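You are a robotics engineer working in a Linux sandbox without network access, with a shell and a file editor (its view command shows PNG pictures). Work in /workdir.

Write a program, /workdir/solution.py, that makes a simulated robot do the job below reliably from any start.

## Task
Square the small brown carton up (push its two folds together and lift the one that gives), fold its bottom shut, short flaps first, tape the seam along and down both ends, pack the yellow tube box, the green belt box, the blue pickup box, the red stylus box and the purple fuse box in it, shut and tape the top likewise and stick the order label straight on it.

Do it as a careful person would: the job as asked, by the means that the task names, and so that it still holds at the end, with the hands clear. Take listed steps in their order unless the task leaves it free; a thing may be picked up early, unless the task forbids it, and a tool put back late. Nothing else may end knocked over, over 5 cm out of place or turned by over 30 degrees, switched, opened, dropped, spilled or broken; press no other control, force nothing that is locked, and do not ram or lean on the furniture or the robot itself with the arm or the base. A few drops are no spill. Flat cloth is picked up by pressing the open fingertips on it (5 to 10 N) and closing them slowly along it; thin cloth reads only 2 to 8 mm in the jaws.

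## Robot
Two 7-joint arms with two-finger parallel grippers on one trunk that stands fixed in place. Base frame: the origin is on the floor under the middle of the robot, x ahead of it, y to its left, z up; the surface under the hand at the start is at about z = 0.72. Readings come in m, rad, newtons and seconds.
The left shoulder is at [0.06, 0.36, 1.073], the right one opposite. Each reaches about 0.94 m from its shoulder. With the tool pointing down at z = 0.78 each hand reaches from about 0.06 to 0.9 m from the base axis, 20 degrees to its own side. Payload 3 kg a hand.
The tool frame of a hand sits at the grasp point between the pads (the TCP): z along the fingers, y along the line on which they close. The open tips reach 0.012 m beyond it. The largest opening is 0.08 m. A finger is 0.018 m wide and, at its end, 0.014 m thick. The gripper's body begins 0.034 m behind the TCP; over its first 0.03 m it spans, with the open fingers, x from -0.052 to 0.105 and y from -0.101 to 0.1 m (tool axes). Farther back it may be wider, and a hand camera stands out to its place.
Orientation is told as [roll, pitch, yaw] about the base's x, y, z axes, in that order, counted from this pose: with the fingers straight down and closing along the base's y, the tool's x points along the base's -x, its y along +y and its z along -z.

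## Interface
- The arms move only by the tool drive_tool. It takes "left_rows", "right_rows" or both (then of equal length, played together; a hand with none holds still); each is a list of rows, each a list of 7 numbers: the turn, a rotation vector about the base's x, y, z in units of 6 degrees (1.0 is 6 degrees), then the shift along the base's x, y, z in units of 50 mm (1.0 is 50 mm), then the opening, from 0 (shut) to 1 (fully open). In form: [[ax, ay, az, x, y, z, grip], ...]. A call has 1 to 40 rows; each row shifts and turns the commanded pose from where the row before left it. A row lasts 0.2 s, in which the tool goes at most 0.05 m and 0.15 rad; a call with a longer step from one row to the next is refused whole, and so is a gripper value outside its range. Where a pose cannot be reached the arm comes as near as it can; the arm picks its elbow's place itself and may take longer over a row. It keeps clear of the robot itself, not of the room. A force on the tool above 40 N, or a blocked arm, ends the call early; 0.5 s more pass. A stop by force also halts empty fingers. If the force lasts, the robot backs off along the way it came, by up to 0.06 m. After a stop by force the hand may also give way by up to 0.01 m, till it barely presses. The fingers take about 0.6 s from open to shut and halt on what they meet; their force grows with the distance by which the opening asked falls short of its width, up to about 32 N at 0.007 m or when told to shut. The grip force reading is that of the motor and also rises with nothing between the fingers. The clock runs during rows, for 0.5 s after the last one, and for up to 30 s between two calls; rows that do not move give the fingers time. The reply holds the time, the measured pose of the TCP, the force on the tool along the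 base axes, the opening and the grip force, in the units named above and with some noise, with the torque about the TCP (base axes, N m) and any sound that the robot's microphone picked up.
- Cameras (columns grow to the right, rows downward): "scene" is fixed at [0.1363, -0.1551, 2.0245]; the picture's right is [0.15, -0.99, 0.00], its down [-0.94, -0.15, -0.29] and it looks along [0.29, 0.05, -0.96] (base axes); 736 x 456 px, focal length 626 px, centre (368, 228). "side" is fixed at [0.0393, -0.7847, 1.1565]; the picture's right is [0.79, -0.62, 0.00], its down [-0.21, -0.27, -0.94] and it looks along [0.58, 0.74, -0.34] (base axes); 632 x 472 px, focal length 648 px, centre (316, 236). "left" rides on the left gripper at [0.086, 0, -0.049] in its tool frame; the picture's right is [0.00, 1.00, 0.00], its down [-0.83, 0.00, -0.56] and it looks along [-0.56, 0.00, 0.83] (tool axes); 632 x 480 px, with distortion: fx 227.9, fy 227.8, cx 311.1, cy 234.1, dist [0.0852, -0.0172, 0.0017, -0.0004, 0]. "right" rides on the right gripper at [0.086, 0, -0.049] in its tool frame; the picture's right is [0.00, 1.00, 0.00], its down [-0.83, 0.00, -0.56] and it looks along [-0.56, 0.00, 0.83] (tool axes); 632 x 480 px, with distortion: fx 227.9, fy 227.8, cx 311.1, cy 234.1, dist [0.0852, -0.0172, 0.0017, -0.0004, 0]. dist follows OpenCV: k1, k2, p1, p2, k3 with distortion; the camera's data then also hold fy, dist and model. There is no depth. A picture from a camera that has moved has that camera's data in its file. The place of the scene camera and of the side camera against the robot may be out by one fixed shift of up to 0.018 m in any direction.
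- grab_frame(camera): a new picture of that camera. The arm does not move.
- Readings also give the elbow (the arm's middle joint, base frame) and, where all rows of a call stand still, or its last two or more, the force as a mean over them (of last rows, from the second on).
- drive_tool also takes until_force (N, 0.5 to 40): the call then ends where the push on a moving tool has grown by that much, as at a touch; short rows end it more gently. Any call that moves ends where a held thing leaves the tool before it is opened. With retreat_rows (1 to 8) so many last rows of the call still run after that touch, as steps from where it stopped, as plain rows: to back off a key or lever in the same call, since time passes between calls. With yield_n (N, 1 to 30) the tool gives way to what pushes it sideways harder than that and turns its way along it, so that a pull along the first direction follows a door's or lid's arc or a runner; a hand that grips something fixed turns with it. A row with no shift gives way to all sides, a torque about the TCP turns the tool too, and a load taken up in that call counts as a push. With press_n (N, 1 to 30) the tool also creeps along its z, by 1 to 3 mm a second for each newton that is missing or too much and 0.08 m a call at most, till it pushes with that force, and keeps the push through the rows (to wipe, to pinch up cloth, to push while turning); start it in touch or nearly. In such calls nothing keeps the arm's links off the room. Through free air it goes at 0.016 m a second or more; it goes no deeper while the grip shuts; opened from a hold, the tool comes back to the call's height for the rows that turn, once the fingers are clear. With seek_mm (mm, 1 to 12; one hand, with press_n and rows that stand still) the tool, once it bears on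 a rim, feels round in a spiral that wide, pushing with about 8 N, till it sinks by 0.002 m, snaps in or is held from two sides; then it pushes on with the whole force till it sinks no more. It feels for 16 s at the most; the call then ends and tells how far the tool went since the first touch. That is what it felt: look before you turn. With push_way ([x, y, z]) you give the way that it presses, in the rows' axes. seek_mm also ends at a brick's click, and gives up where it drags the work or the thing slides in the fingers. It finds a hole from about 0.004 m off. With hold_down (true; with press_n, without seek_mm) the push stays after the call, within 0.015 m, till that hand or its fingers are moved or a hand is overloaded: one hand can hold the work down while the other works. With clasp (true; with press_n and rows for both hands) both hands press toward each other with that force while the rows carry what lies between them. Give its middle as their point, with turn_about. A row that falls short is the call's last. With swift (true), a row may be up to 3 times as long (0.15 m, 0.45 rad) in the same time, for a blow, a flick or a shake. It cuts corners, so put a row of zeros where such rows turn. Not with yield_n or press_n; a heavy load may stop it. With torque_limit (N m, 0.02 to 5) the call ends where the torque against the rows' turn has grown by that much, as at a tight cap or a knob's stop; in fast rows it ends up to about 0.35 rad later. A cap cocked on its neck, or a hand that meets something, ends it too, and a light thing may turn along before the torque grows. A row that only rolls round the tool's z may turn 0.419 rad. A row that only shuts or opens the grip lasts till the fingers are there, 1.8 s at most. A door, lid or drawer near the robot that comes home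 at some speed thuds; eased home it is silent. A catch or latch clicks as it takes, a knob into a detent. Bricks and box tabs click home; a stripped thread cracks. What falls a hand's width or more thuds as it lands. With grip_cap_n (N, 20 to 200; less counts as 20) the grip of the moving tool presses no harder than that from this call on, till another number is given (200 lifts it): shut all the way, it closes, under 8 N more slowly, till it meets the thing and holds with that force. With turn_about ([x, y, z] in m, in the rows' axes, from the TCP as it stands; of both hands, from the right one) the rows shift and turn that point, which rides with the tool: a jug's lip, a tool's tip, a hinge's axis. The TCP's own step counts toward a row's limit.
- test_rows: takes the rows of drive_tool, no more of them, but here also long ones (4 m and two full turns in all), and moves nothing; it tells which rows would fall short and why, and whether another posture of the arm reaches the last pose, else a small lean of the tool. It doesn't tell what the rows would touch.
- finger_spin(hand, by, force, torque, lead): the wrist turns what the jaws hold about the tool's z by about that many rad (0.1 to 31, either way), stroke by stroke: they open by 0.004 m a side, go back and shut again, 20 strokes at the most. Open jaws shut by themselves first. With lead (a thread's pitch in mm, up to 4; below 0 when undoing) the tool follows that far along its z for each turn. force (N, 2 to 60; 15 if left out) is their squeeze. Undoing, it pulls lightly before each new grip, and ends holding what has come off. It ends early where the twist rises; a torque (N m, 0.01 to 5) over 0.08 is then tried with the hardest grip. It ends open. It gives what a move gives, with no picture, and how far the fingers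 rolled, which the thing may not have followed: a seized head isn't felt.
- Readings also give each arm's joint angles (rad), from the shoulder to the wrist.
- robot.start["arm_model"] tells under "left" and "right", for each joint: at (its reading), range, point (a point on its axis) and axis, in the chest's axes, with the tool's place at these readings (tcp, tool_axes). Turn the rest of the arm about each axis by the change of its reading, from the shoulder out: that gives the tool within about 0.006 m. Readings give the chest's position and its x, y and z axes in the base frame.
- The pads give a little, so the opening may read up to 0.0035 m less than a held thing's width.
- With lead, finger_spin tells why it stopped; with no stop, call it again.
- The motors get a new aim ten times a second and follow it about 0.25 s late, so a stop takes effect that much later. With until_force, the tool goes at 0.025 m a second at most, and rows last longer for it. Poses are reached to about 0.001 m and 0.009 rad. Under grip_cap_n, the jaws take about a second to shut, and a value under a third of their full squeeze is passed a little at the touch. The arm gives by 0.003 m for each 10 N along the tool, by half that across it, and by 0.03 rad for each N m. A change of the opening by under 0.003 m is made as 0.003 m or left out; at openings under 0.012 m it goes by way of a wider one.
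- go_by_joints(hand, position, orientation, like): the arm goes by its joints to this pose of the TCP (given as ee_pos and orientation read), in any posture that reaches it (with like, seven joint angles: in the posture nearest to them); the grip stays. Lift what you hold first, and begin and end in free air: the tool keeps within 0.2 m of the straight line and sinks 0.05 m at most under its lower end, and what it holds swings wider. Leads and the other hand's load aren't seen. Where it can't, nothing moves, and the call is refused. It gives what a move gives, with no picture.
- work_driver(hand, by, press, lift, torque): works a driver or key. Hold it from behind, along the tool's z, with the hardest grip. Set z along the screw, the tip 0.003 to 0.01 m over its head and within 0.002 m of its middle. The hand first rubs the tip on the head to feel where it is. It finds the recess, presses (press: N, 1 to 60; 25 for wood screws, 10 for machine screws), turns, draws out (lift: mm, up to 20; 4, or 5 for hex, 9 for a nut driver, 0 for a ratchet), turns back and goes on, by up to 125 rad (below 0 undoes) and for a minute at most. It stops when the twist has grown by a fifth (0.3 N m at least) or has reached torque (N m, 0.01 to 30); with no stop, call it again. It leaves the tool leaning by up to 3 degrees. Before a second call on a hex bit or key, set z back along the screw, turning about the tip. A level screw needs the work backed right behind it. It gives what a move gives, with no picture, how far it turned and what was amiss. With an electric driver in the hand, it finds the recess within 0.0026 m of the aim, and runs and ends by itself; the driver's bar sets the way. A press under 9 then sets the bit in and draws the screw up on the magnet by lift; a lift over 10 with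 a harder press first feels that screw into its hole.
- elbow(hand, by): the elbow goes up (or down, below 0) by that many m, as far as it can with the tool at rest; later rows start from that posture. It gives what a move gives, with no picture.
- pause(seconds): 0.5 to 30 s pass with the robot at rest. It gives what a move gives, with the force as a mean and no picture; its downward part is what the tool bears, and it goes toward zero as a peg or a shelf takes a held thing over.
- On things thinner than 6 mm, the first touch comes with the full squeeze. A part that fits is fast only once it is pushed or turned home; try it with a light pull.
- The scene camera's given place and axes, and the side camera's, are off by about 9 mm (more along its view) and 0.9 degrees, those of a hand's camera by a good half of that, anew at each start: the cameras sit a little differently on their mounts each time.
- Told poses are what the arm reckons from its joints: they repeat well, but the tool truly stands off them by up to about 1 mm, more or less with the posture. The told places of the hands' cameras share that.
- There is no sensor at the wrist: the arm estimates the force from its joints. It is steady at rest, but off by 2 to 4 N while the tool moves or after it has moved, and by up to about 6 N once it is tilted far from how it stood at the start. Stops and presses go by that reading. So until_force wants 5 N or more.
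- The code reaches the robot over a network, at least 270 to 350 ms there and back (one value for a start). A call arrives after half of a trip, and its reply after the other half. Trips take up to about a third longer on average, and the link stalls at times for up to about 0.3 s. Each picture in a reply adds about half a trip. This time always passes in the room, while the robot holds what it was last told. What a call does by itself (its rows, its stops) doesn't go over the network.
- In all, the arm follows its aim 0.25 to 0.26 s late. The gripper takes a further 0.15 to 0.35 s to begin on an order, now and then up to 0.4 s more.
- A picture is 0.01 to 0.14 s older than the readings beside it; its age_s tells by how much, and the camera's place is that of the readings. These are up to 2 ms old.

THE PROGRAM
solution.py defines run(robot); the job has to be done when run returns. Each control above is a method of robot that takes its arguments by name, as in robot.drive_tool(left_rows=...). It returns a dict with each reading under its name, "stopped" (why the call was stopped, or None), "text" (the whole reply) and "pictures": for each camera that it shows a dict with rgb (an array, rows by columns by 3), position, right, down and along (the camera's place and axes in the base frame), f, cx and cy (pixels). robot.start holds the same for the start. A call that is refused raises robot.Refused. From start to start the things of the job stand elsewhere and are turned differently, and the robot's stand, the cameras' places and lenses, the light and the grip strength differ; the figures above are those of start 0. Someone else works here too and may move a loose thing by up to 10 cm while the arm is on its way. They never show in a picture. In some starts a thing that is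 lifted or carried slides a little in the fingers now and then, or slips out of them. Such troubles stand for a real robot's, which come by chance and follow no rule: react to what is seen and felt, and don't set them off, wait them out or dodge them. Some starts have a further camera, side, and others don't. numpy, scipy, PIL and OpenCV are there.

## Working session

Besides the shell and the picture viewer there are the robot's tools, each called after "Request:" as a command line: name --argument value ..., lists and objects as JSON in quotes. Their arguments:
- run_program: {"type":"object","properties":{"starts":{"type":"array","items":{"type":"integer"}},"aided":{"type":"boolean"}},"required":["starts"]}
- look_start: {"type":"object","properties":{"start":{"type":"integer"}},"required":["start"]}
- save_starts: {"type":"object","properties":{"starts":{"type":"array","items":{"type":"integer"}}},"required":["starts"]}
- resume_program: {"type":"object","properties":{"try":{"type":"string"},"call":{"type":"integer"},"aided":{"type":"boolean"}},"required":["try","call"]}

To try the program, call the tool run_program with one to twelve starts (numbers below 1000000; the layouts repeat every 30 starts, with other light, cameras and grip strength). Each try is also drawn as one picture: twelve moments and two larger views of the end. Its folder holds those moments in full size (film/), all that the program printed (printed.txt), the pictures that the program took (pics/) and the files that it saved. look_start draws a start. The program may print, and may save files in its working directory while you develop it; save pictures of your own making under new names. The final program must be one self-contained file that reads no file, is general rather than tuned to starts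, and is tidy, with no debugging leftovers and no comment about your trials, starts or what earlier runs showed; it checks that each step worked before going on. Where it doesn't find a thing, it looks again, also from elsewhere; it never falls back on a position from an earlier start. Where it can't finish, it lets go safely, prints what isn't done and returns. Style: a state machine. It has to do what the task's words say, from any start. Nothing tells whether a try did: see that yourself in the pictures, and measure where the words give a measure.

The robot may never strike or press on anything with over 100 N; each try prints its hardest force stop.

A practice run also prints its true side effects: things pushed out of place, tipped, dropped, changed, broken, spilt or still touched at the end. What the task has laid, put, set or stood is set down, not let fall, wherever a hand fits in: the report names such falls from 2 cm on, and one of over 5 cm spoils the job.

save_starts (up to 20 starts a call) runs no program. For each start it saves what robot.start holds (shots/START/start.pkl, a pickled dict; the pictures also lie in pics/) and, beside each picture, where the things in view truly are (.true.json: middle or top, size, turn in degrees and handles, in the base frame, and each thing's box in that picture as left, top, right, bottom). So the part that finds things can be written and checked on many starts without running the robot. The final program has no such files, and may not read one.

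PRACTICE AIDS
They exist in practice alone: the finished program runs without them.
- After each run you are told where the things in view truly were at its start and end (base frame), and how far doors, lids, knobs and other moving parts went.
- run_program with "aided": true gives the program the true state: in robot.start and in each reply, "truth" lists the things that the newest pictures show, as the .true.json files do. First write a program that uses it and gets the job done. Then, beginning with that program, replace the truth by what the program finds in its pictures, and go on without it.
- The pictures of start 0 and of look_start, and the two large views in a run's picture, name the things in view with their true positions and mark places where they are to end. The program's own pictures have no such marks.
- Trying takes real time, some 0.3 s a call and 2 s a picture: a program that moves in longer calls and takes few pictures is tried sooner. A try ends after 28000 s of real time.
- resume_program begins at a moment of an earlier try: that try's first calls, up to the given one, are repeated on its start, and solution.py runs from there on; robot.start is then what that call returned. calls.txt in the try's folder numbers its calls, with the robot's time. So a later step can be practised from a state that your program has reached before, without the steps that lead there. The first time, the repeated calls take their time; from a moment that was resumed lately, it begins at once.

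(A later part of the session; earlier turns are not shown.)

```bash
cd /workdir; ls -d runs/* | tail -3; wc -l src/*.py; grep -n "def box_hulls" -A60 src/30_eyes.py
```

```text
runs/079_start74
runs/080_start74
runs/081_start85
  140 src/00_head.py
  203 src/10_arms.py
  126 src/20_things.py
  131 src/25_fit.py
  426 src/30_eyes.py
  127 src/40_grasps.py
  209 src/50_paths.py
  707 src/60_job.py
 2069 total
90:def box_hulls(views, colour, space):
91-    """Three readings of a box's outline within a space, each a list of views with their hulls.
92-
93-    The first goes by its plain colour, the second adds faint traces of that, the third glare.
94-    """
95-    readings = [], [], []
96-    for view in views:
97-        if view.shows(space.p[None])[0]:
98-            inside = region(view, space)
99-            light, *ground = (np.median(c[inside > 0]) for c in (view.light, view.warm, view.yellow))
100-            plain = colour_mask(view, colour) * inside
101-            faint = colour_mask(view.corrected(cast=ground), (colour[0], colour[1] + 10, 0.2)) * inside
102-            glare = inside * (view.light > light + 0.3) * (1 - card_mask(view))
103-            hulls = hull_of(plain), hull_of(np.maximum(plain, faint)), hull_of(plain, glare)
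104-            for reading, hull in zip(readings, hulls):
105-                reading += [(view, hull)] * (hulls[0] is not None and hull is not None)
106-    return readings
107-
108-
109-def coverage(view, mask, points):
110-    """How much more of a mask than of its background lies within the hull of some points."""
111-    hull = cv2.convexHull(np.clip(view.project(points), -999, 9999).astype(np.float32) / 4)
112-    small = mask[::4, ::4]
113-    inside = cv2.fillConvexPoly(np.zeros(small.shape, np.uint8), hull.round().astype(np.int32), 1)
114-    return (small[inside > 0] - 0.5).sum()
115-
116-
117-def flap_evidence(views, masks, carton):
118-    """How well the pictures show the edges of the flaps in work, and card between those edges."""
119-    panels = carton.panels()
120-    flaps, walls = panels[1::3], panels[::3]
121-    grid = np.array(list(itertools.product(np.linspace(-0.42, 0.42, 10), [0], (-0.1, 0.15, 0.4))))
122-    faces = np.vstack([flap.p + (grid * flap.size) @ flap.R.T for flap in flaps])
123-    level = np.repeat(np.abs(carton.flaps) > FOLDED, len(grid))
124-    evidence = 0.0
125-    for view, mask in zip(views, masks):
126-        _, pixels, normals = contours(view, flaps, walls, free=False)
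127-        spots = pixels[:, None] + normals[:, None] * np.arange(-3, 4)[:, None]
128-        profiles = np.array([sample(c, spots) for c in (view.light, view.warm, view.yellow)])
129-        jumps = np.abs(profiles[..., 2:] - profiles[..., :-2]).sum(axis=0).max(axis=-1)
130-        evidence += (ramp(jumps, 0.06, 0.25) * sample(mask, spots[:, 0]) - 0.6).sum()
131-        shown = view.shows(faces + unit(view.p - carton.middle) * 0.008, flaps + walls)
132-        pixels = view.project(faces[shown])
133-        light = sample(view.light, pixels)
134-        dark = level[shown] * ramp(light.max(initial=0) - light, 0.9, 1.4)
135-        evidence += (sample(mask, pixels) - 1 - dark).sum()
136-    return evidence
137-
138-
139-def fit_carton(views, masks, guess, reaches):
140-    """The support for the carton that fits best near a guess, and that carton."""
141-    def carton(n):
142-        return Carton(guess.posture, *n[:4], tuple(n[4:]))
143-
144-    def scene(n):
145-        panels = carton(n).panels()
146-        return [(view, mask, panels) for view, mask in zip(views, masks)]
147-
148-    spread = [10] + [0.1] * 4 if guess.posture == "lying" else [1.5] + [4] * 4
149-    numbers, support = fit(scene, [guess.x, guess.y, guess.yaw, guess.skew, *guess.flaps],
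150-                           [0.02, 0.02, 8] + spread, reaches)
```

```bash
cd /workdir; cat src/00_head.py src/10_arms.py src/20_things.py
```

```text
"""Erect, pack, tape and label a small carton with two arms.

The job is a state machine. After each action both hand cameras look at the carton, a model of it
is fitted to the pictures, and what is seen decides the next state. Lengths are in metres, angles
in degrees, and places in the robot's base frame unless told otherwise.
"""
import functools
import itertools
import math
from collections import Counter
from contextlib import suppress
from dataclasses import dataclass, replace
from operator import itemgetter

import cv2
import numpy as np
from scipy.spatial.transform import Rotation

HANDS = ("left", "right")
X, Y, Z = np.eye(3)
TABLE_TOP, BOARD_TOP = 0.72, 0.73
FIRST = itemgetter(0)


# ------------------------------------------------------------------------------------ geometry

def vec(*values):
    return np.array(values, float)


def unit(v):
    return v / np.linalg.norm(v)


def sincos(angle):
    return math.sin(math.radians(angle)), math.cos(math.radians(angle))


def azimuth(angle):
    """The level unit vector at this angle from the base's x axis."""
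    s, c = sincos(angle)
    return vec(c, s, 0)


def bearing(v):
    """The angle of a vector about the vertical."""
    return math.degrees(math.atan2(v[1], v[0]))


def wrap(angle, period=360):
    return (angle + period / 2) % period - period / 2


def turn(rotvec):
    """The matrix of a rotation vector in radians."""
    return cv2.Rodrigues(np.asarray(rotvec, float))[0]


def rot(axis, angle):
    return turn(unit(axis) * math.radians(angle))


def rotvec(R):
    return Rotation.from_matrix(R).as_rotvec()


def frame(z, x):
    """Right-handed axes with this z, and with x as near as can be to the one given."""
    z = unit(z)
    x = unit(x - z * (x @ z))
    return np.column_stack([x, np.cross(z, x), z])


def ramp(value, low, high):
    return np.clip((value - low) / (high - low), 0, 1)


CORNERS = np.array(list(itertools.product((-1, 1), repeat=3)), float)


@functools.lru_cache(maxsize=None)
def cuboid_edges(size):
    """Spots along the edges of a cuboid, each with its tangent and the normals of its two faces."""
    spots = []
    for k, s, t in itertools.product(range(3), (-1, 1), (-1, 1)):
        along, first, second = np.roll(np.eye(3), -k, axis=0) * vec(1, s, t)[:, None]
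        count = min(40, int(size[k] / 0.005))
        spots += [((first + second + along * share) * size / 2, along, first, second)
                  for share in np.linspace(-1, 1, count + 2)[1:-1]]
    return np.array(spots)


@dataclass
class Block:
    """A cuboid, or just a frame: middle, axes (as columns) and edge lengths."""
    p: np.ndarray
    R: np.ndarray
    size: np.ndarray = None

    def point(self, x, y, z):
        return self.p + self.R @ vec(x, y, z)

    def part(self, middle, size):
        return Block(self.point(*middle), self.R, vec(*size))

    def corners(self):
        return self.p + (CORNERS * self.size / 2) @ self.R.T

    def edges(self):
        spots = cuboid_edges(tuple(self.size)) @ self.R.T
        spots[:, 0] += self.p
        return spots

    def distance(self, points):
        """Distance of each point from the surface, negative inside."""
        d = np.abs((points - self.p) @ self.R) - self.size / 2
        return np.linalg.norm(np.maximum(d, 0), axis=-1) + np.minimum(d.max(axis=-1), 0)

    def entry(self, eye, points):
        """Where rays from an eye enter the block: 1 at their points, infinite if they miss it."""
        start, way = (eye - self.p) @ self.R, (points - eye) @ self.R + 1e-12
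        near, far = (-self.size / 2 - start) / way, (self.size / 2 - start) / way
        enter, leave = np.minimum(near, far).max(axis=-1), np.maximum(near, far).min(axis=-1)
        return np.where((0 < enter) & (enter < leave), enter, np.inf)


class Disc(Block):
    """A flat round face in its frame's x-y plane, as wide as its block."""

    def edges(self):
        spokes = [azimuth(angle) for angle in range(0, 360, 6)]
        spots = np.array([(out * self.size[0] / 2, np.cross(Z, out), Z + out / 99, out / 99 - Z)
                          for out in spokes]) @ self.R.T
        spots[:, 0] += self.p
        return spots

    def entry(self, eye, points):
        return np.full(len(points), np.inf)


# ---------------------------------------------------------------------------------------- arms

OPEN, SHUT = 0.08, 0.0
FAST, SLOW, GENTLE = 0.24, 0.1, 0.02    # tool speeds in m/s
LIGHT_GRIP, TAPING_GRIP, FULL_GRIP = 20, 30, 200    # limits of the squeeze in newtons
FINGER_TIP = 0.012                      # beyond the grasp point
FINGER_EDGE = 0.009                     # half a finger's width
ROW_TIME, ROW_TURN, ROWS_PER_CALL = 0.2, 0.145, 40
PLAIN_POSTURE = [0.0, 0.0, 0.0, 2.2, 0.0, 0.9, 0.0]
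ELBOW_AHEAD = [1.2, 0.6, 0.2, 2.1, -1.6, 1.3, 0.8]      # for the left hand pointing forward


class Trouble(Exception):
    """A step did not go as it should."""


class OutOfReach(Trouble):
    """An arm could not follow its path."""


@dataclass
class Pose:
    """An aim for one hand, the speed to it, and the time to stay there."""
    p: np.ndarray
    R: np.ndarray
    opening: float = None
    speed: float = FAST
    wait: float = 0.0

    def __add__(self, shift):
        return replace(self, p=self.p + shift)

    def __sub__(self, shift):
        return replace(self, p=self.p - shift)

    def but(self, **changes):
        return replace(self, **changes)

    def back(self, distance):
        """The pose drawn back along the fingers."""
        return self - self.R[:, 2] * distance

    def at_height(self, z):
        return self + Z * (z - self.p[2])


def tip(point, R, opening=None, x=0.0, y=0.0, **how):
    """The pose that puts the spot (x, y) of the fingertips' plane on a point."""
    return Pose(point - R @ vec(x, y, FINGER_TIP), R, opening, **how)


def downward(camera_side, lean=0):
    """Axes of a hand that points down and leans toward the side on which its camera is."""
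    s, c = sincos(lean)
    return frame(-Z * c - camera_side * s, camera_side)


def heading(hand, R):
    """The turn of a hand about the vertical, counted the way its wrist can go."""
    middle = -60 if hand == "left" else 60
    return middle + wrap(bearing(-R[:, 0]) - middle)


class Arms:
    """Drives the hands through lists of poses and keeps the latest readings."""

    def __init__(self, robot):
        self.robot = robot
        self.reading = dict(robot.start)
        self.aim = {}
        self.heard = ""         # the sounds during the last move
        for hand in HANDS:
            self.aim[hand] = self.pose(hand).but(opening=self.width(hand))

    def pose(self, hand):
        R = Rotation.from_euler("xyz", self.reading[hand + "_orientation"]).as_matrix()
        return Pose(vec(*self.reading[hand + "_ee_pos"]), R @ downward(-X))

    def width(self, hand):
        return self.reading[hand + "_gripper_width"]

    def holds(self, hand):
        """Whether a hand that was told to shut has something between its fingers."""
        return self.aim[hand].opening == SHUT and self.width(hand) > 0.0015

    def settle(self, *hands):
        """Count the next rows from the measured pose; only for hands that touch nothing."""
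        for hand in hands:
            self.aim[hand] = self.pose(hand).but(opening=self.aim[hand].opening)

    def move(self, left=None, right=None, **options):
        """Play the paths side by side; None in a path keeps that hand where it is.

        Returns True if a touch asked for by until_force ended the move.
        """
        paths = {hand: path for hand, path in zip(HANDS, (left, right)) if path}
        rows, goal = self._rows(paths)
        self.heard = ""
        for first in range(0, len(rows[next(iter(paths))]), ROWS_PER_CALL):
            last = first + ROWS_PER_CALL
            part = {hand + "_rows": rows[hand][first:last] for hand in paths}
            reply = self._call(self.robot.drive_tool, **part, **options)
            missed = "out of reach" in reply["text"] and any(
                np.linalg.norm(self.aim[hand].p + np.sum(rows[hand][:last], axis=0)[3:6] * 0.05
                               - self.pose(hand).p) > 0.008 for hand in paths)
            if reply["stopped"] or missed:
                for hand in paths:
                    squeezing = self.reading[hand + "_grasp_force"] > 5
                    self.aim[hand].opening = SHUT if squeezing else self.width(hand)
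                self.settle(*paths)
                if "until_force" in options and "as was asked" in str(reply["stopped"]):
                    return True
                raise Trouble(reply["stopped"]) if reply["stopped"] else OutOfReach(
                    "a pose was out of reach")
        self.aim.update(goal)
        return False

    def travel(self, left=None, right=None, elbow_swing=0.35):
        """Take empty hands through free air, and leave their arms in a plain posture."""
        poses = {hand: pose for hand, pose in zip(HANDS, (left, right)) if pose}
        with suppress(OutOfReach):
            self.move(**{hand: [pose] for hand, pose in poses.items()})
        for hand, pose in poses.items():
            joints = self.reading[hand + "_joint angles"]
            wound = abs(joints[2]) > elbow_swing or abs(joints[4]) > 1.5 or joints[5] < 0.1
            if wound or np.linalg.norm(self.pose(hand).p - pose.p) > 0.01:
                try:
                    self.unwind(hand, pose)
                except OutOfReach:      # too cramped here: do it in the open space at the side
                    aside = vec(0.5, 0.4 if hand == "left" else -0.4, 1.1)
                    with suppress(OutOfReach):
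                        self.move(**{hand: [Pose(aside, self.aim[hand].R)]})
                    self.unwind(hand, Pose(aside, downward(-X)))
                    self.move(**{hand: [pose]})
        self.settle(*poses)

    def reaches(self, hand, path):
        """Whether the hand can follow a path from where it is."""
        rows = self._rows({hand: path})[0][hand][:ROWS_PER_CALL]
        try:
            return "every row is in reach" in self.robot.test_rows(**{hand + "_rows": rows})["text"]
        except self.robot.Refused:
            return False

    def unwind(self, hand, pose, like=PLAIN_POSTURE):
        """Go through free air to a pose, with the joints as near as can be to given angles."""
        angles = Rotation.from_matrix(pose.R @ downward(-X).T).as_euler("xyz")
        reply = self._call(self.robot.go_by_joints, hand=hand, position=pose.p.tolist(),
                           orientation=angles.tolist(), like=like)
        self.settle(hand)
        if reply["stopped"]:
            raise Trouble(reply["stopped"])

    def _call(self, control, **arguments):
        try:
            reply = control(**arguments)
        except self.robot.Refused as refusal:
            raise OutOfReach(f"a move was refused: {refusal}") from refusal
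        self.reading.update(reply)
        self.heard += "".join(line for line in reply["text"].splitlines() if line.startswith("heard"))
        return reply

    def _rows(self, paths):
        """The rows for some paths, and the aims at which they end."""
        now = {hand: self.aim[hand] for hand in paths}
        rows = {hand: [] for hand in paths}
        for goals in itertools.zip_longest(*paths.values()):
            legs = {hand: Leg(hand, now[hand], goal or now[hand].but(wait=0))
                    for hand, goal in zip(paths, goals)}
            count = max(leg.count for leg in legs.values())
            still = round(max(leg.goal.wait for leg in legs.values()) / ROW_TIME)
            for hand, leg in legs.items():
                rows[hand] += leg.rows(count, still)
                now[hand] = leg.goal.but(speed=FAST, wait=0)
        return rows, now


class Leg:
    """The straight way of one hand from a pose to the next."""

    def __init__(self, hand, start, goal):
        self.start = start
        self.goal = goal if goal.opening is not None else goal.but(opening=start.opening)
        self.shift = goal.p - start.p
        self.swing = np.zeros(3)
        if max(start.R[2, 2], goal.R[2, 2]) < -0.7:
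            swing = heading(hand, goal.R) - heading(hand, start.R)
            if abs(swing) > 120:        # the shortest turn may be one that the wrist cannot make
                self.swing = Z * math.radians(swing)
        self.rest = rotvec(turn(-self.swing) @ goal.R @ start.R.T)
        angle = np.linalg.norm(self.swing + self.rest)
        self.count = max(1, math.ceil(np.linalg.norm(self.shift) / (goal.speed * ROW_TIME) - 1e-6),
                         math.ceil(angle / ROW_TURN))

    def rows(self, count, still):
        grip = float(np.clip(self.goal.opening / OPEN, 0, 1))
        turned = [turn(self.swing * f) @ turn(self.rest * f) for f in np.linspace(0, 1, count + 1)]
        shift = (self.shift / count / 0.05).tolist()
        rows = [(np.degrees(rotvec(b @ a.T)) / 6).round(9).tolist() + shift + [grip]
                for a, b in zip(turned, turned[1:])]
        return rows + [[0.0] * 6 + [grip]] * still


# -------------------------------------------------------------------------------------- things

LENGTH, WIDTH, HEIGHT = 0.2, 0.135, 0.086   # of the carton, between its creases
CARD, FLAP = 0.0035, 0.068
LONG_HINGE, SHORT_HINGE = 0.069, 0.102      # the flaps' hinges, from the carton's middle
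SHORT_DROP = 0.004                          # the short flaps hinge lower than the long ones
FOLDED = 70                                 # a flap that is seen beyond this angle is shut
ALL_SHUT = (90, 90, 90, 90)

# How the carton's own axes (across the seam, along it, toward the end in work) lie at yaw 0.
POSTURES = {"lying": rot(Y, -90), "inverted": np.eye(3), "on end": rot(X, -90),
            "upright": np.eye(3)}


@dataclass
class Carton:
    """The carton as last seen. Flat, it is a lying carton with a skew of nearly 90 degrees.

    The flaps are those of the end in work, in the order near, far, left, right: 0 is straight
    up, 90 shut and -90 spread outward.
    """
    posture: str
    x: float
    y: float
    yaw: float
    skew: float = 0.0
    flaps: tuple = (0.0, 0.0, 0.0, 0.0)

    @property
    def R(self):
        return rot(Z, self.yaw) @ POSTURES[self.posture]

    @property
    def middle(self):
        above_board = {"lying": CARD + WIDTH / 2 * sincos(self.skew)[1],
                       "inverted": FLAP + HEIGHT / 2 + 0.0005,
                       "on end": LENGTH / 2 + CARD + 0.0005,
                       "upright": HEIGHT / 2 + 0.002}[self.posture]
        return vec(self.x, self.y, BOARD_TOP + above_board)

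    @property
    def left(self):
        return azimuth(self.yaw + (90 if self.posture == "lying" else 0))

    @property
    def near(self):
        return np.cross(Z, self.left)

    @property
    def rim(self):
        """Height of the long flaps' hinges while the carton stands."""
        return self.middle[2] + HEIGHT / 2

    def point(self, left=0.0, near=0.0, up=0.0):
        """A point counted from the middle of the rim."""
        return vec(self.x, self.y, self.rim + up) + self.left * left + self.near * near

    def panels(self):
        """Walls and flaps, as blocks."""
        s, c = sincos(self.skew)
        slant, middle, R = vec(c, -s, 0), self.middle, self.R
        below = 0.0 if self.posture in ("lying", "inverted") else 90.0
        blocks = []
        for k, angle in enumerate(self.flaps):
            side = 1 - 2 * (k % 2)
            if k < 2:
                crease, outward = Y * LENGTH / 2, np.cross(Z, slant)
                span, half_height = WIDTH, HEIGHT / 2 - SHORT_DROP
            else:
                crease, outward, span, half_height = slant * WIDTH / 2, X, LENGTH, HEIGHT / 2
            outward = outward * side
            wall, along = crease * side + outward * CARD / 2, np.cross(Z, outward)
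            blocks.append(Block(middle + R @ wall, R @ frame(Z, along),
                                vec(span + CARD, CARD, 2 * half_height)))
            for end, bend in ((1, angle), (-1, below)):
                s, c = sincos(bend)
                way = Z * end * c - outward * s
                centre = wall + Z * end * half_height + way * FLAP / 2
                blocks.append(Block(middle + R @ centre, R @ frame(way, along),
                                    vec(span - CARD, CARD, FLAP)))
        return blocks


@dataclass
class Item:
    """A box to pack and its place in the carton."""
    colour: tuple       # its hue, how far off that may be, and the least saturation
    size: tuple         # along the seam, across it and upward when packed
    near: float         # its middle, along the seam
    left: float         # and across it
    base: float = 0.0   # height of the box that it lies on

    def lies_flat(self, box):
        return abs(box.size[2] - self.size[2]) < 0.002


RED = (7, 16, 0.45)
ITEMS = {
    "yellow tube box": Item((83, 11, 0.6), (0.085, 0.034, 0.034), -0.050, 0.008),
    "green belt box": Item((141, 16, 0.44), (0.075, 0.045, 0.022), -0.050, 0.008, base=0.034),
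    "blue pickup box": Item((232, 30, 0.22), (0.048, 0.048, 0.034), 0.057, 0.004),
    "red stylus box": Item(RED, (0.030, 0.036, 0.026), 0.012, -0.012),
    "purple fuse box": Item((302, 24, 0.22), (0.055, 0.030, 0.022), 0.057, 0.004, base=0.034),
}
GUN_HEIGHT = 0.044      # of the tape gun's own frame, just above its handle, where it lies
HUB = vec(-0.065, -0.026, 0.01)             # in that frame
ROLL_CORE = vec(0.0637, -0.027, -0.0145)    # in the tool's axes while the right hand holds the gun
ROLLER = vec(0.17, 0.0345, 0.01)            # the middle of its axle, likewise
LABEL_SIZE = vec(0.09, 0.06, 0.0004)
BOARD_SIZE = vec(0.33, 0.78, BOARD_TOP - TABLE_TOP)


def gun_parts(gun):
    """The red hub and handle of the tape gun, given its frame."""
    return [Disc(gun.point(*HUB), gun.R, vec(0.0714, 0.0714, 0)),
            gun.part((0.063, 0.0005, -0.014), (0.122, 0.021, 0.024))]


def furniture(board):
    """The fixed things that a hand has to keep off, given the frame of the board's top."""
    return [Block(board.point(0, 0, -0.005), board.R, BOARD_SIZE),
            Block(board.point(0.2, 0, -0.03), board.R, vec(0.84, 1.3, 0.04)),            # table
            Block(board.point(0.101, -0.208, 0.0375), board.R, vec(0.118, 0.12, 0.075)),  # feeder
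            Block(board.point(0.275, 0, 0.121), board.R @ rot(Y, 35), vec(0.012, 0.42, 0.32))]
```

```bash
cd /workdir; cat src/25_fit.py; sed -n 1,90p src/30_eyes.py
```

```text
# ------------------------------------------------------------------------- fitting to pictures

@dataclass
class View:
    """A picture from a hand's camera."""
    hand: str
    p: np.ndarray           # the camera's place
    R: np.ndarray           # its axes: right, down, along
    lens: np.ndarray        # its matrix
    bend: np.ndarray        # and its distortion
    light: np.ndarray       # log of the green channel
    warm: np.ndarray        # log of red over green; 0 on the grey board
    yellow: np.ndarray      # log of green over blue; 0 on the grey board
    screens: list           # blocks that hide what is behind them

    def corrected(self, mount=np.zeros(6), cast=np.zeros(2)):
        """The view with an error of the camera's mount or a colour cast taken out."""
        view = replace(self, p=self.p + self.R @ mount[:3], R=self.R @ turn(mount[3:]))
        if cast.any():
            view.warm, view.yellow = self.warm - float(cast[0]), self.yellow - float(cast[1])
        return view

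    def project(self, points):
        x, y, z = np.moveaxis((points - self.p) @ self.R, -1, 0)
        x, y = x / np.maximum(z, 0.005), y / np.maximum(z, 0.005)
        k1, k2, p1, p2, k3 = self.bend
        r = np.minimum(x * x + y * y, 3.5)
        gain = 1 + r * (k1 + r * (k2 + r * k3)) + 2 * (p1 * y + p2 * x)
        return np.stack([x * gain + p2 * r, y * gain + p1 * r, np.ones_like(x)], -1) @ self.lens[:2].T

    def ground(self, pixel, z):
        """The point at a height that a pixel shows."""
        x, y = cv2.undistortPoints(vec(*pixel).reshape(1, 1, 2), self.lens, self.bend).ravel()
        ray = self.R @ vec(x, y, 1)
        return self.p + ray * (z - self.p[2]) / min(ray[2], -0.05)

    def shows(self, points, solids=()):
        """Which points are in the picture and hidden neither by a screen nor by these solids."""
        pixels = self.project(points)
        shown = ((points - self.p) @ self.R[:, 2] > 0.015) & (pixels > 4).all(axis=-1)
        shown &= (pixels < vec(*self.light.shape[::-1]) - 5).all(axis=-1)
        for block in [*self.screens, *solids]:
            shown &= block.entry(self.p, points) > 0.995
        return shown


def sample(image, pixels):
    """The values of an image at some pixels."""
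    spots = np.clip(pixels, -1, 9999).astype(np.float32).reshape(-1, 2)
    width = 1000
    padded = np.resize(spots, (len(spots) // width + 1, width, 2))
    values = cv2.remap(image, padded, None, cv2.INTER_LINEAR, borderMode=cv2.BORDER_REPLICATE)
    return values.ravel()[:len(spots)].reshape(pixels.shape[:-1])


def edge_spots(solids):
    return np.vstack([solid.edges() for solid in solids])


def contours(view, solids, behind=(), free=True):
    """The visible spots of edges at which solids turn away from the camera.

    Returns their numbers, their pixels and their outward normals in the picture. If free, only
    those count that stand against the background and not against another solid.
    """
    points, tangents, first, second = edge_spots(solids).transpose(1, 0, 2)
    rays = points - view.p
    chosen = np.flatnonzero((rays * first).sum(1) * (rays * second).sum(1) < 0)
    points, tangents = points[chosen], tangents[chosen]
    outward = np.cross(rays[chosen], tangents)
    outward *= (np.sign((outward * (first + second)[chosen]).sum(1))
                / np.linalg.norm(outward, axis=1))[:, None]
    beside = points + outward * (0.005 if free else 0.001)
    keep = view.shows(beside, () if free else [*solids, *behind])
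    for solid in [*solids, *behind] * free:
        keep &= np.isinf(solid.entry(view.p, beside))
    pixels = view.project(points[keep])
    along = view.project(points[keep] + tangents[keep] * 0.0005) - pixels
    normals = along[:, ::-1] * vec(1, -1) / np.linalg.norm(along, axis=1, keepdims=True)
    side = np.sign((normals * (view.project(beside[keep]) - pixels)).sum(1))
    return chosen[keep], pixels, normals * side[:, None]


def steps(mask, pixels, normals, reach):
    """How far outward from each pixel a mask falls off most clearly, and by how much."""
    width = int(np.clip(reach // 3, 2, 6))
    offsets = np.arange(-reach - width - 1, reach + width + 2)
    profile = sample(mask, pixels[:, None] + normals[:, None] * offsets[:, None])
    inner = slice(width, len(offsets) - width)
    fall = sum(np.roll(profile, k, 1) - np.roll(profile, -k, 1)
               for k in range(1, width + 1))[:, inner] / width
    offsets = offsets[inner]
    best = 1 + np.argmax((fall * np.exp(-(offsets / (1.5 * reach)) ** 2))[:, 1:-1], axis=1)
    before, peak, after = (fall[np.arange(len(best)), best + k] for k in (-1, 0, 1))
    shift = np.clip((after - before) / np.maximum(2 * (2 * peak - before - after), 1e-3), -1, 1)
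    return offsets[best] + shift, np.maximum(peak, 0)


def fit(scene, start, spread, reaches=(24, 16, 10, 6, 4, 3, 2)):
    """Find the numbers for which the outlines of some solids lie on the borders of masks.

    scene(numbers) lists (view, mask, solids); spread tells how far each number may be from its
    start. Returns the numbers and the share of the outlines that the masks bear out.
    """
    start, spread = np.asarray(start, float), np.asarray(spread, float)
    change, support = np.zeros(len(start)), 0.0
    for reach in reaches:
        sights = scene(start + change * spread)
        found = [contours(view, solids) for view, _, solids in sights]
        offsets, weights = np.hstack([steps(mask, pixels, normals, reach) for (_, mask, _), (
            _, pixels, normals) in zip(sights, found)])
        if len(offsets) < 12:
            return start, 0.0

        def shifts(other):
            return np.hstack([
                ((view.project(edge_spots(solids)[chosen, 0]) - pixels) * normals).sum(1)
                for (view, _, solids), (chosen, pixels, normals) in zip(scene(other), found)])

        slopes = np.column_stack([shifts(start + (change + nudge) * spread) / 0.01
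                                  for nudge in np.eye(len(start)) * 0.01])
        step, scale = np.zeros(len(start)), max(0.7, reach / 4)
        for tolerance in (4 * scale, 2 * scale, scale, scale):
            trust = weights ** 2 / (1 + ((slopes @ step - offsets) / tolerance) ** 2) ** 2
            weighted = slopes.T * trust / (2 * scale) ** 2
            step = np.linalg.solve(weighted @ slopes + np.eye(len(start)), weighted @ offsets - change)
        change += step
        support = np.mean(ramp(weights, 0.1, 0.4) * ramp(np.abs(slopes @ step - offsets), 2.5, 1.2))
    return start + change * spread, support


# ---------------------------------------------------------------------------------------- eyes

MOUNT_SPREAD = [0.004, 0.004, 0.008, 0.007, 0.007, 0.007]


def hand_blocks(pose, opening):
    """The parts of a hand, a little too large."""
    hand = Block(pose.p, pose.R)
    return ([hand.part((0, side * (opening / 2 + 0.015), -0.011), (0.022, 0.034, 0.05))
             for side in (1, -1)]
            + [hand.part((0, 0, -0.085), (0.056, 0.21, 0.104)),
               hand.part((0.093, 0, -0.06), (0.04, 0.04, 0.04)),
               hand.part((0, 0, -0.2), (0.1, 0.1, 0.14))])


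def card_mask(view):
    return np.minimum(ramp(view.warm, 0.03, 0.21), ramp(view.yellow, 0.07, 0.3))


def table_mask(view):
    return ramp(view.yellow - view.warm, 0.12, 0.32) * (view.warm < 0)


def colour_mask(view, colour):
    hue, tolerance, least = colour
    off = np.abs(wrap(np.degrees(np.arctan2(view.yellow, view.warm)) - hue))
    mask = (ramp(np.hypot(view.warm, view.yellow), 0.72 * least, 1.28 * least)
            * ramp(off, tolerance + 4, tolerance - 4))
    chroma = np.ptp(np.exp([view.light + view.warm, view.light, view.light - view.yellow]), axis=0)
    peak = cv2.dilate(chroma * mask, np.ones((5, 5)))
    return mask * ramp(chroma / (peak + 1), 0.4, 0.6)       # without the blur round bright patches


def level_frame(x, y, yaw, z=BOARD_TOP):
    return Block(vec(x, y, z), rot(Z, yaw))


def plan(views, masks, middle, half, z, pitch):
    """A map of masks on a level plane, rows along x: their sum and how many views show each cell."""
    xs, ys = (np.arange(-h, h + pitch / 2, pitch) for h in half)
    points = np.stack(np.broadcast_arrays(middle[0] + xs[:, None], middle[1] + ys, z), -1)
    shown = [view.shows(points) for view in views]
    total = sum(sample(mask, view.project(points)) * seen
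                for view, mask, seen in zip(views, masks, shown))
    return points, total, sum(shown)


def dense_places(views, masks, middle, half, z, window, least):
    """The places on a level plane around which the masks are strong, the strongest first."""
    points, total, count = plan(views, masks, middle, half, z, 0.004)
    density = cv2.blur((total / np.maximum(count, 1)).astype(np.float32),
                       tuple(round(side / 0.004) for side in window[::-1]))
    places = []
    while density.max() > least and len(places) < 4:
        places.append(points.reshape(-1, 3)[density.argmax()])
        density[np.linalg.norm(points - places[-1], axis=-1) < 0.08] = 0
    return places


def colour_cast(views, board):
    """The tint that the grey board has in one camera's views."""
    spots = np.array([board.point(x, y, 0) for x in np.linspace(-0.15, 0.15, 30)
                      for y in np.linspace(-0.37, 0.37, 70)])
    tints = np.hstack([[sample(channel, view.project(spots[view.shows(spots)]))
                        for channel in (view.warm, view.yellow)] for view in views]).T
    cast = np.zeros(2)
    for limit in (0.22, 0.12, 0.08):
        grey = np.linalg.norm(tints - cast, axis=1) < limit
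        cast = np.median(tints[grey], axis=0) if grey.any() else cast
    return cast


def region(view, block):
    """A mask of the part of a picture that a block would fill."""
    outline = cv2.convexHull(np.clip(view.project(block.corners()), -999, 9999).astype(np.int32))
    return cv2.fillConvexPoly(np.zeros(view.light.shape, np.uint8), outline, 1)


def hull_of(mask, more=0.0):
    """The filled hull of a mask's larger patches and of what adjoins them in another, or None."""
    count, patches = cv2.connectedComponents((np.maximum(mask, more) > 0.4).astype(np.uint8))
    weights = np.bincount(patches.ravel(), (mask > 0.8).ravel(), count)
    if weights.max() < 15:
        return None
    pixels = cv2.findNonZero((weights > 0.03 * weights.max())[patches].astype(np.uint8))
    hull = cv2.fillConvexPoly(np.zeros(mask.shape, np.uint8), cv2.convexHull(pixels), 1)
    return cv2.GaussianBlur(hull.astype(np.float32), (0, 0), 0.6)


def box_hulls(views, colour, space):
```

```bash
cd /workdir; sed -n 150,430p src/30_eyes.py
```

```text
                           [0.02, 0.02, 8] + spread, reaches)
    return support, carton(numbers)


def with_flaps_seen(views, masks, carton):
    """The carton with each flap at the angle that the pictures bear out best."""
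    flaps = list(carton.flaps)
    for k in (2, 3, 0, 1):
        if k < 2 and min(flaps[2:]) > FOLDED:       # hidden under the long flaps
            flaps[k] = 90
            continue

        def evidence(angle):
            turned = replace(carton, flaps=(*flaps[:k], angle, *flaps[k + 1:]))
            return flap_evidence(views, masks, turned) - min(10, abs(angle - flaps[k]) / 3)

        flaps[k] = max(range(-102 if k >= 2 else -30, 91, 4), key=evidence)
    return replace(carton, flaps=tuple(flaps))


def measure_carton(views, masks, guess, flaps_known=False):
    _, carton = fit_carton(views, masks, guess, (30, 20, 12, 8, 5, 3))
    if carton.posture in ("inverted", "upright") and not flaps_known:
        carton = with_flaps_seen(views, masks, carton)
    return fit_carton(views, masks, carton, (6, 4, 3, 2))


def carton_guesses(views, masks, expected, board):
    """For each way that the carton may lie, the place on the board where it covers most card."""
    kinds = [Carton("lying", 0, 0, 0, skew) for skew in (88, 60, 30, 0)]
    kinds += [expected if posture == expected.posture else Carton(posture, 0, 0, 100)
              for posture in ("inverted", "on end", "upright")]
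    places = [board.point(x, y, 0) * vec(1, 1, 0)
              for x in np.arange(-0.15, 0.16, 0.03) for y in np.arange(-0.24, 0.31, 0.03)]
    for kind in kinds:
        guesses = []
        for yaw in kind.yaw + np.arange(-90, 90, 15):
            shape = replace(kind, x=0, y=0, yaw=yaw)
            points = np.vstack([panel.corners() for panel in shape.panels()])
            guesses += [(sum(coverage(view, mask, points + place) for view, mask in zip(views, masks)),
                         replace(shape, x=place[0], y=place[1])) for place in places]
        yield max(guesses, key=FIRST)[1]


def fit_box(hulls, guess, floor, tilt):
    """The support for the best box near a guess with its lowest corner on a floor, and that box."""
    def box(n):
        R = turn(n[2:]) @ guess.R
        height = (np.hypot(R[2], 0.02) - 0.02 * (1 - R[2] ** 2)) @ guess.size / 2
        return Block(vec(n[0], n[1], floor + height), R, guess.size)

    numbers, support = fit(lambda n: [(view, hull, [box(n)]) for view, hull in hulls],
                           [*guess.p[:2], 0, 0, 0], [0.02, 0.02, tilt, tilt, 0.6],
                           (16, 12, 8, 6, 4, 3, 2, 2))
    return support, box(numbers)


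def measure_box(hulls, size, board):
    """The support for the box that fills some hulls, level or tilted, and that box."""
    view, hull = max(hulls, key=lambda pair: pair[1].sum())
    place = view.ground(np.argwhere(hull > 0.5).mean(axis=0)[::-1], BOARD_TOP + size[2] / 2)
    off_board = replace(furniture(board)[0], size=BOARD_SIZE + Z).distance(place)
    floors = [BOARD_TOP] * int(off_board < 0.015) + [TABLE_TOP] * int(off_board > -0.015)
    support, level = max((fit_box(hulls, Block(place, rot(Z, yaw), size), floor, 1e-4)
                          for yaw in range(0, 180, 30) for floor in floors), key=FIRST)
    tilted_support, tilted = max(
        (fit_box(hulls, replace(level, R=rot(azimuth(angle), 16) @ level.R), floors[-1], 0.25)
         for angle in range(0, 360, 90)), key=FIRST)
    likely = -0.015 < off_board < 0.06 and tilted.R[2, 2] > 0.93    # a little, over the board's edge
    return max((support, level), (tilted_support - (0.03 if likely else 0.25), tilted), key=FIRST)


def fit_gun(views, guess, spread, reaches):
    """The support for the best gun near a guess, and that gun; the spread is in its own axes."""
    def gun(n):
        return Block(guess.point(*n[:3]), guess.R @ turn(n[3:]))

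    masks = [colour_mask(view, RED) for view in views]
    numbers, support = fit(lambda n: [(view, mask, gun_parts(gun(n)))
                                      for view, mask in zip(views, masks)],
                           np.zeros(6), spread, reaches)
    return support, gun(numbers)


def fit_label(views, guess):
    """The white label that lies near a guess, or None."""
    hulls = []
    for view in views:
        inside = region(view, guess.part((0, 0, 0), (0.13, 0.1, 0.01))) > 0
        if inside.any():
            white = (ramp(view.light - np.percentile(view.light[inside], 90), -0.32, -0.12)
                     * ramp(np.hypot(view.warm, view.yellow), 0.3, 0.2))
            hulls += [(view, hull) for hull in [hull_of(white * inside)] if hull is not None]

    def label(n):
        return replace(guess, p=guess.p + vec(*n[:2], 0), R=rot(Z, n[2]) @ guess.R)

    if not hulls:
        return None
    numbers, support = fit(lambda n: [(view, hull, [label(n)]) for view, hull in hulls],
                           np.zeros(3), [0.02, 0.02, 15])
    return label(numbers) if support > 0.5 else None


def tape_contrast(view, carton, near, up):
    """How much the middle of the carton differs from both its sides at a place along the seam."""
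    across = azimuth(carton.yaw - carton.skew)
    way = Z if up < 0 else carton.near
    points = np.array([[carton.point(0, near, up) + across * (left + side) + way * ahead
                        for side in np.linspace(-0.008, 0.008, 5)
                        for ahead in np.linspace(-0.006, 0.006, 5)] for left in (-0.043, 0, 0.043)])
    if not view.shows(points + unit(view.p - points[1, 12]) * 0.01, carton.panels()).all():
        return 0.0
    shades = np.array([np.median(sample(channel, view.project(points)), axis=1)
                       for channel in (view.warm, view.yellow / 2, view.light / 4)])
    return np.linalg.norm(shades @ vec(-0.5, 1, -0.5))


class Eyes:
    """Finds things with the two hand cameras."""

    def __init__(self, arms):
        self.arms = arms
        self.mounts = {hand: np.zeros(6) for hand in HANDS}
        self.casts = {hand: np.zeros(2) for hand in HANDS}

    def look(self, *hands):
        screens = [block for hand in HANDS
                   for block in hand_blocks(self.arms.pose(hand), self.arms.width(hand))]
        views = []
        for hand in hands:
            picture = self.arms.robot.grab_frame(camera=hand)["pictures"][hand]
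            smooth = cv2.GaussianBlur(np.asarray(picture["rgb"], np.float32), (0, 0), 0.7)
            red, green, blue = cv2.split(np.log(smooth + 4))
            lens = np.array([[picture["f"], 0, picture["cx"]],
                             [0, picture.get("fy", picture["f"]), picture["cy"]], [0, 0, 1]])
            axes = frame(vec(*picture["along"]), vec(*picture["right"]))
            view = View(hand, vec(*picture["position"]), axes, lens,
                        vec(*picture.get("dist", [0] * 5)), green, red - green, green - blue, screens)
            views.append(view.corrected(self.mounts[hand], self.casts[hand]))
        return views

    def find_board(self, views):
        """Roughly: the board is a patch that is not green, with green table all round it."""
        masks = [table_mask(view) for view in views]
        points, total, count = plan(views, masks, (0.55, -0.1), (0.5, 0.8), BOARD_TOP, 0.005)
        green = np.where(count > 0, total / np.maximum(count, 1) - 0.5, 0).astype(np.float32)
        cells = np.stack(np.meshgrid(np.arange(-60, 61), np.arange(-95, 96), [0], indexing="ij"), -1)
        best, board = 0.25, None
        for yaw in range(-24, 25, 2):
            gap = Block(np.zeros(3), rot(Z, yaw), BOARD_SIZE + Z).distance(cells[:, :, 0] * 0.005)
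            kernel = (np.sign(gap) * (np.abs(gap) < 0.02)).astype(np.float32)
            match = cv2.filter2D(green, -1, 2 * kernel / np.abs(kernel).sum(),
                                 borderType=cv2.BORDER_CONSTANT)
            if match.max() > best:
                best = match.max()
                board = level_frame(*points.reshape(-1, 3)[match.argmax(), :2], yaw)
        return board

    def calibrate(self, views, board):
        """Find the cameras' errors, the board and the flat carton, so that all views agree.

        Returns the corrected views, the board and the carton.
        """
        casts = {hand: colour_cast([view for view in views if view.hand == hand], board)
                 for hand in HANDS}
        views = [view.corrected(cast=casts[view.hand]) for view in views]
        boards, cards = [1 - table_mask(view) for view in views], [card_mask(view) for view in views]
        places = dense_places(views, cards, board.p, (0.3, 0.4), BOARD_TOP + 0.007, (0.22, 0.335), 0.5)
        if not places:
            raise Trouble("the carton is not in sight")

        def remounted(n):
            return [view.corrected(n[:6] if view.hand == "left" else n[6:12]) for view in views]

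        def scene(n):
            slab, panels = furniture(level_frame(*n[12:15]))[:1], Carton("lying", *n[15:], 88).panels()
            return ([(view, mask, slab) for view, mask in zip(remounted(n), boards)]
                    + [(view, mask, panels) for view, mask in zip(remounted(n), cards)])

        yaw = bearing(board.R[:, 0])
        n, support = fit(scene, [0] * 12 + [*board.p[:2], yaw, *places[0][:2], yaw],
                         MOUNT_SPREAD * 2 + [0.02, 0.02, 3] * 2, (14, 10, 6, 4, 3, 2, 2))
        if support < 0.5:
            raise Trouble("the views do not agree on the board and the carton")
        for hand, mount in zip(HANDS, (n[:6], n[6:12])):
            self.mounts[hand] += mount
            self.casts[hand] += casts[hand]
        return remounted(n), level_frame(*n[12:15]), Carton("lying", *n[15:], 88)

    def find_carton(self, views, expected, board, flaps_known=False):
        masks = [card_mask(view) for view in views]
        fits = [measure_carton(views, masks, expected, flaps_known)]
        if fits[0][0] < 0.5:
            for guess in carton_guesses(views, masks, expected, board):
                support, carton = measure_carton(views, masks, guess)
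                fits.append((support - 0.1 * (carton.posture != expected.posture), carton))
        support, carton = max(fits, key=FIRST)
        return carton if support > 0.4 else None

    def find_box(self, views, name, board, expected=None):
        """A box, with its z axis upward and its other axes as near as can be to the expected."""
        item = ITEMS[name]
        masks = [colour_mask(view, item.colour) for view in views]
        places = dense_places(views, masks, board.point(0.03, 0.19, 0), (0.27, 0.4),
                              BOARD_TOP + 0.015, (0.044, 0.044), 0.04)
        side = 1.6 * max(item.size) + 0.03
        best, box = 0.35, None
        for place in places:
            readings = box_hulls(views, item.colour, Block(place, np.eye(3), vec(side, side, 0.05)))
            for face, (k, hulls) in itertools.product(range(3), enumerate(readings)):
                doubt = 0.12 * (face > 0) + 0.025 * k       # boxes mostly lie on their usual face
                if hulls and best + doubt < 0.92:
                    support, found = measure_box(hulls, np.roll(item.size, face), board)
                    if support - doubt > best:
                        best, box = support - doubt, found
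        if box is None or expected is None:
            return box
        turns = [Block(box.p, box.R @ rot(Z, 90 * k), box.size[[k % 2, 1 - k % 2, 2]]) for k in range(4)]
        return min(turns, key=lambda other: np.abs(other.corners() - expected.corners()).sum())

    def find_gun(self, views, board):
        """The frame of the tape gun, if it lies with its hub upward."""
        masks = [colour_mask(view, RED) for view in views]
        top = BOARD_TOP + GUN_HEIGHT + HUB[2]
        fits = []
        for hub in dense_places(views, masks, board.point(0, -0.2, 0), (0.25, 0.4), top,
                                (0.052, 0.052), 0.6):
            def redness(gun):
                points = np.array([gun.point(x, 0, -0.005) for x in np.linspace(0, 0.12, 12)])
                return sum(sample(mask, view.project(points)).sum() for view, mask in zip(views, masks))

            guess = max((Block(hub - rot(Z, yaw) @ HUB, rot(Z, yaw)) for yaw in range(0, 360, 3)),
                        key=redness)
            reaches = (16, 10, 6, 4, 3, 2, 2)
            fits.append(fit_gun(views, guess, [0.01, 0.01, 1e-4, 1e-4, 1e-4, 0.1], reaches))
            support, gun = fit_gun(views, guess, [0.01, 0.01, 0.01, 0.15, 0.15, 0.1], reaches)
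            fits.append((support - 0.15, gun))
        support, gun = max(fits, key=FIRST, default=(0, None))
        return gun if support > 0.65 else None

    def find_gun_slide(self):
        """How far the gun has slid in the right hand, told by the inner edge of its roll."""
        hand = self.arms.pose("right")
        view = replace(self.look("right")[0], screens=[])

        def scene(slide):
            core = Disc(hand.p + hand.R @ (ROLL_CORE + slide), hand.R, vec(0.0762, 0.0762, 0))
            return [(view, -view.light, [core])]

        slide, support = fit(scene, np.zeros(3), [0.01, 0.002, 0.004], (60, 40, 24, 16, 10, 6, 4, 3))
        return slide * vec(1, 0, 1) if support > 0.5 else None

    def find_label(self, views, board):
        return fit_label(views, board.part((0.063, -0.208, 0.075), LABEL_SIZE))

    def shows_inside(self, views, carton, name):
        """Whether a box's colour shows within the carton."""
        bottom = Block(carton.point(0, 0, -0.05), rot(Z, carton.yaw), vec(0.11, 0.19, 0.05))
        return any(cv2.erode(colour_mask(view, ITEMS[name].colour) * region(view, bottom),
                             np.ones((3, 3))).sum() > 10 for view in views)

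    def taped(self, views, carton):
        """Whether tape shows all along the seam and down both ends."""
        wall = LENGTH / 2 + CARD
        places = [(near, 0.002) for near in (-0.075, -0.025, 0.025, 0.075)]
        places += itertools.product((-wall, wall), (-0.012, -0.031))
        return all(max(tape_contrast(view, carton, *place) for view in views) > 0.045
                   for place in places)

    def labelled(self, views, carton):
        """Whether the label lies on the carton's top, in line with its edges."""
        R = rot(Z, carton.yaw - 90)
        label = fit_label(views, Block(carton.point(0.036, 0, 0.003), R, LABEL_SIZE))
        return label is not None and abs(wrap(bearing(label.R[:, 0]) - carton.yaw, 90)) < 8
```

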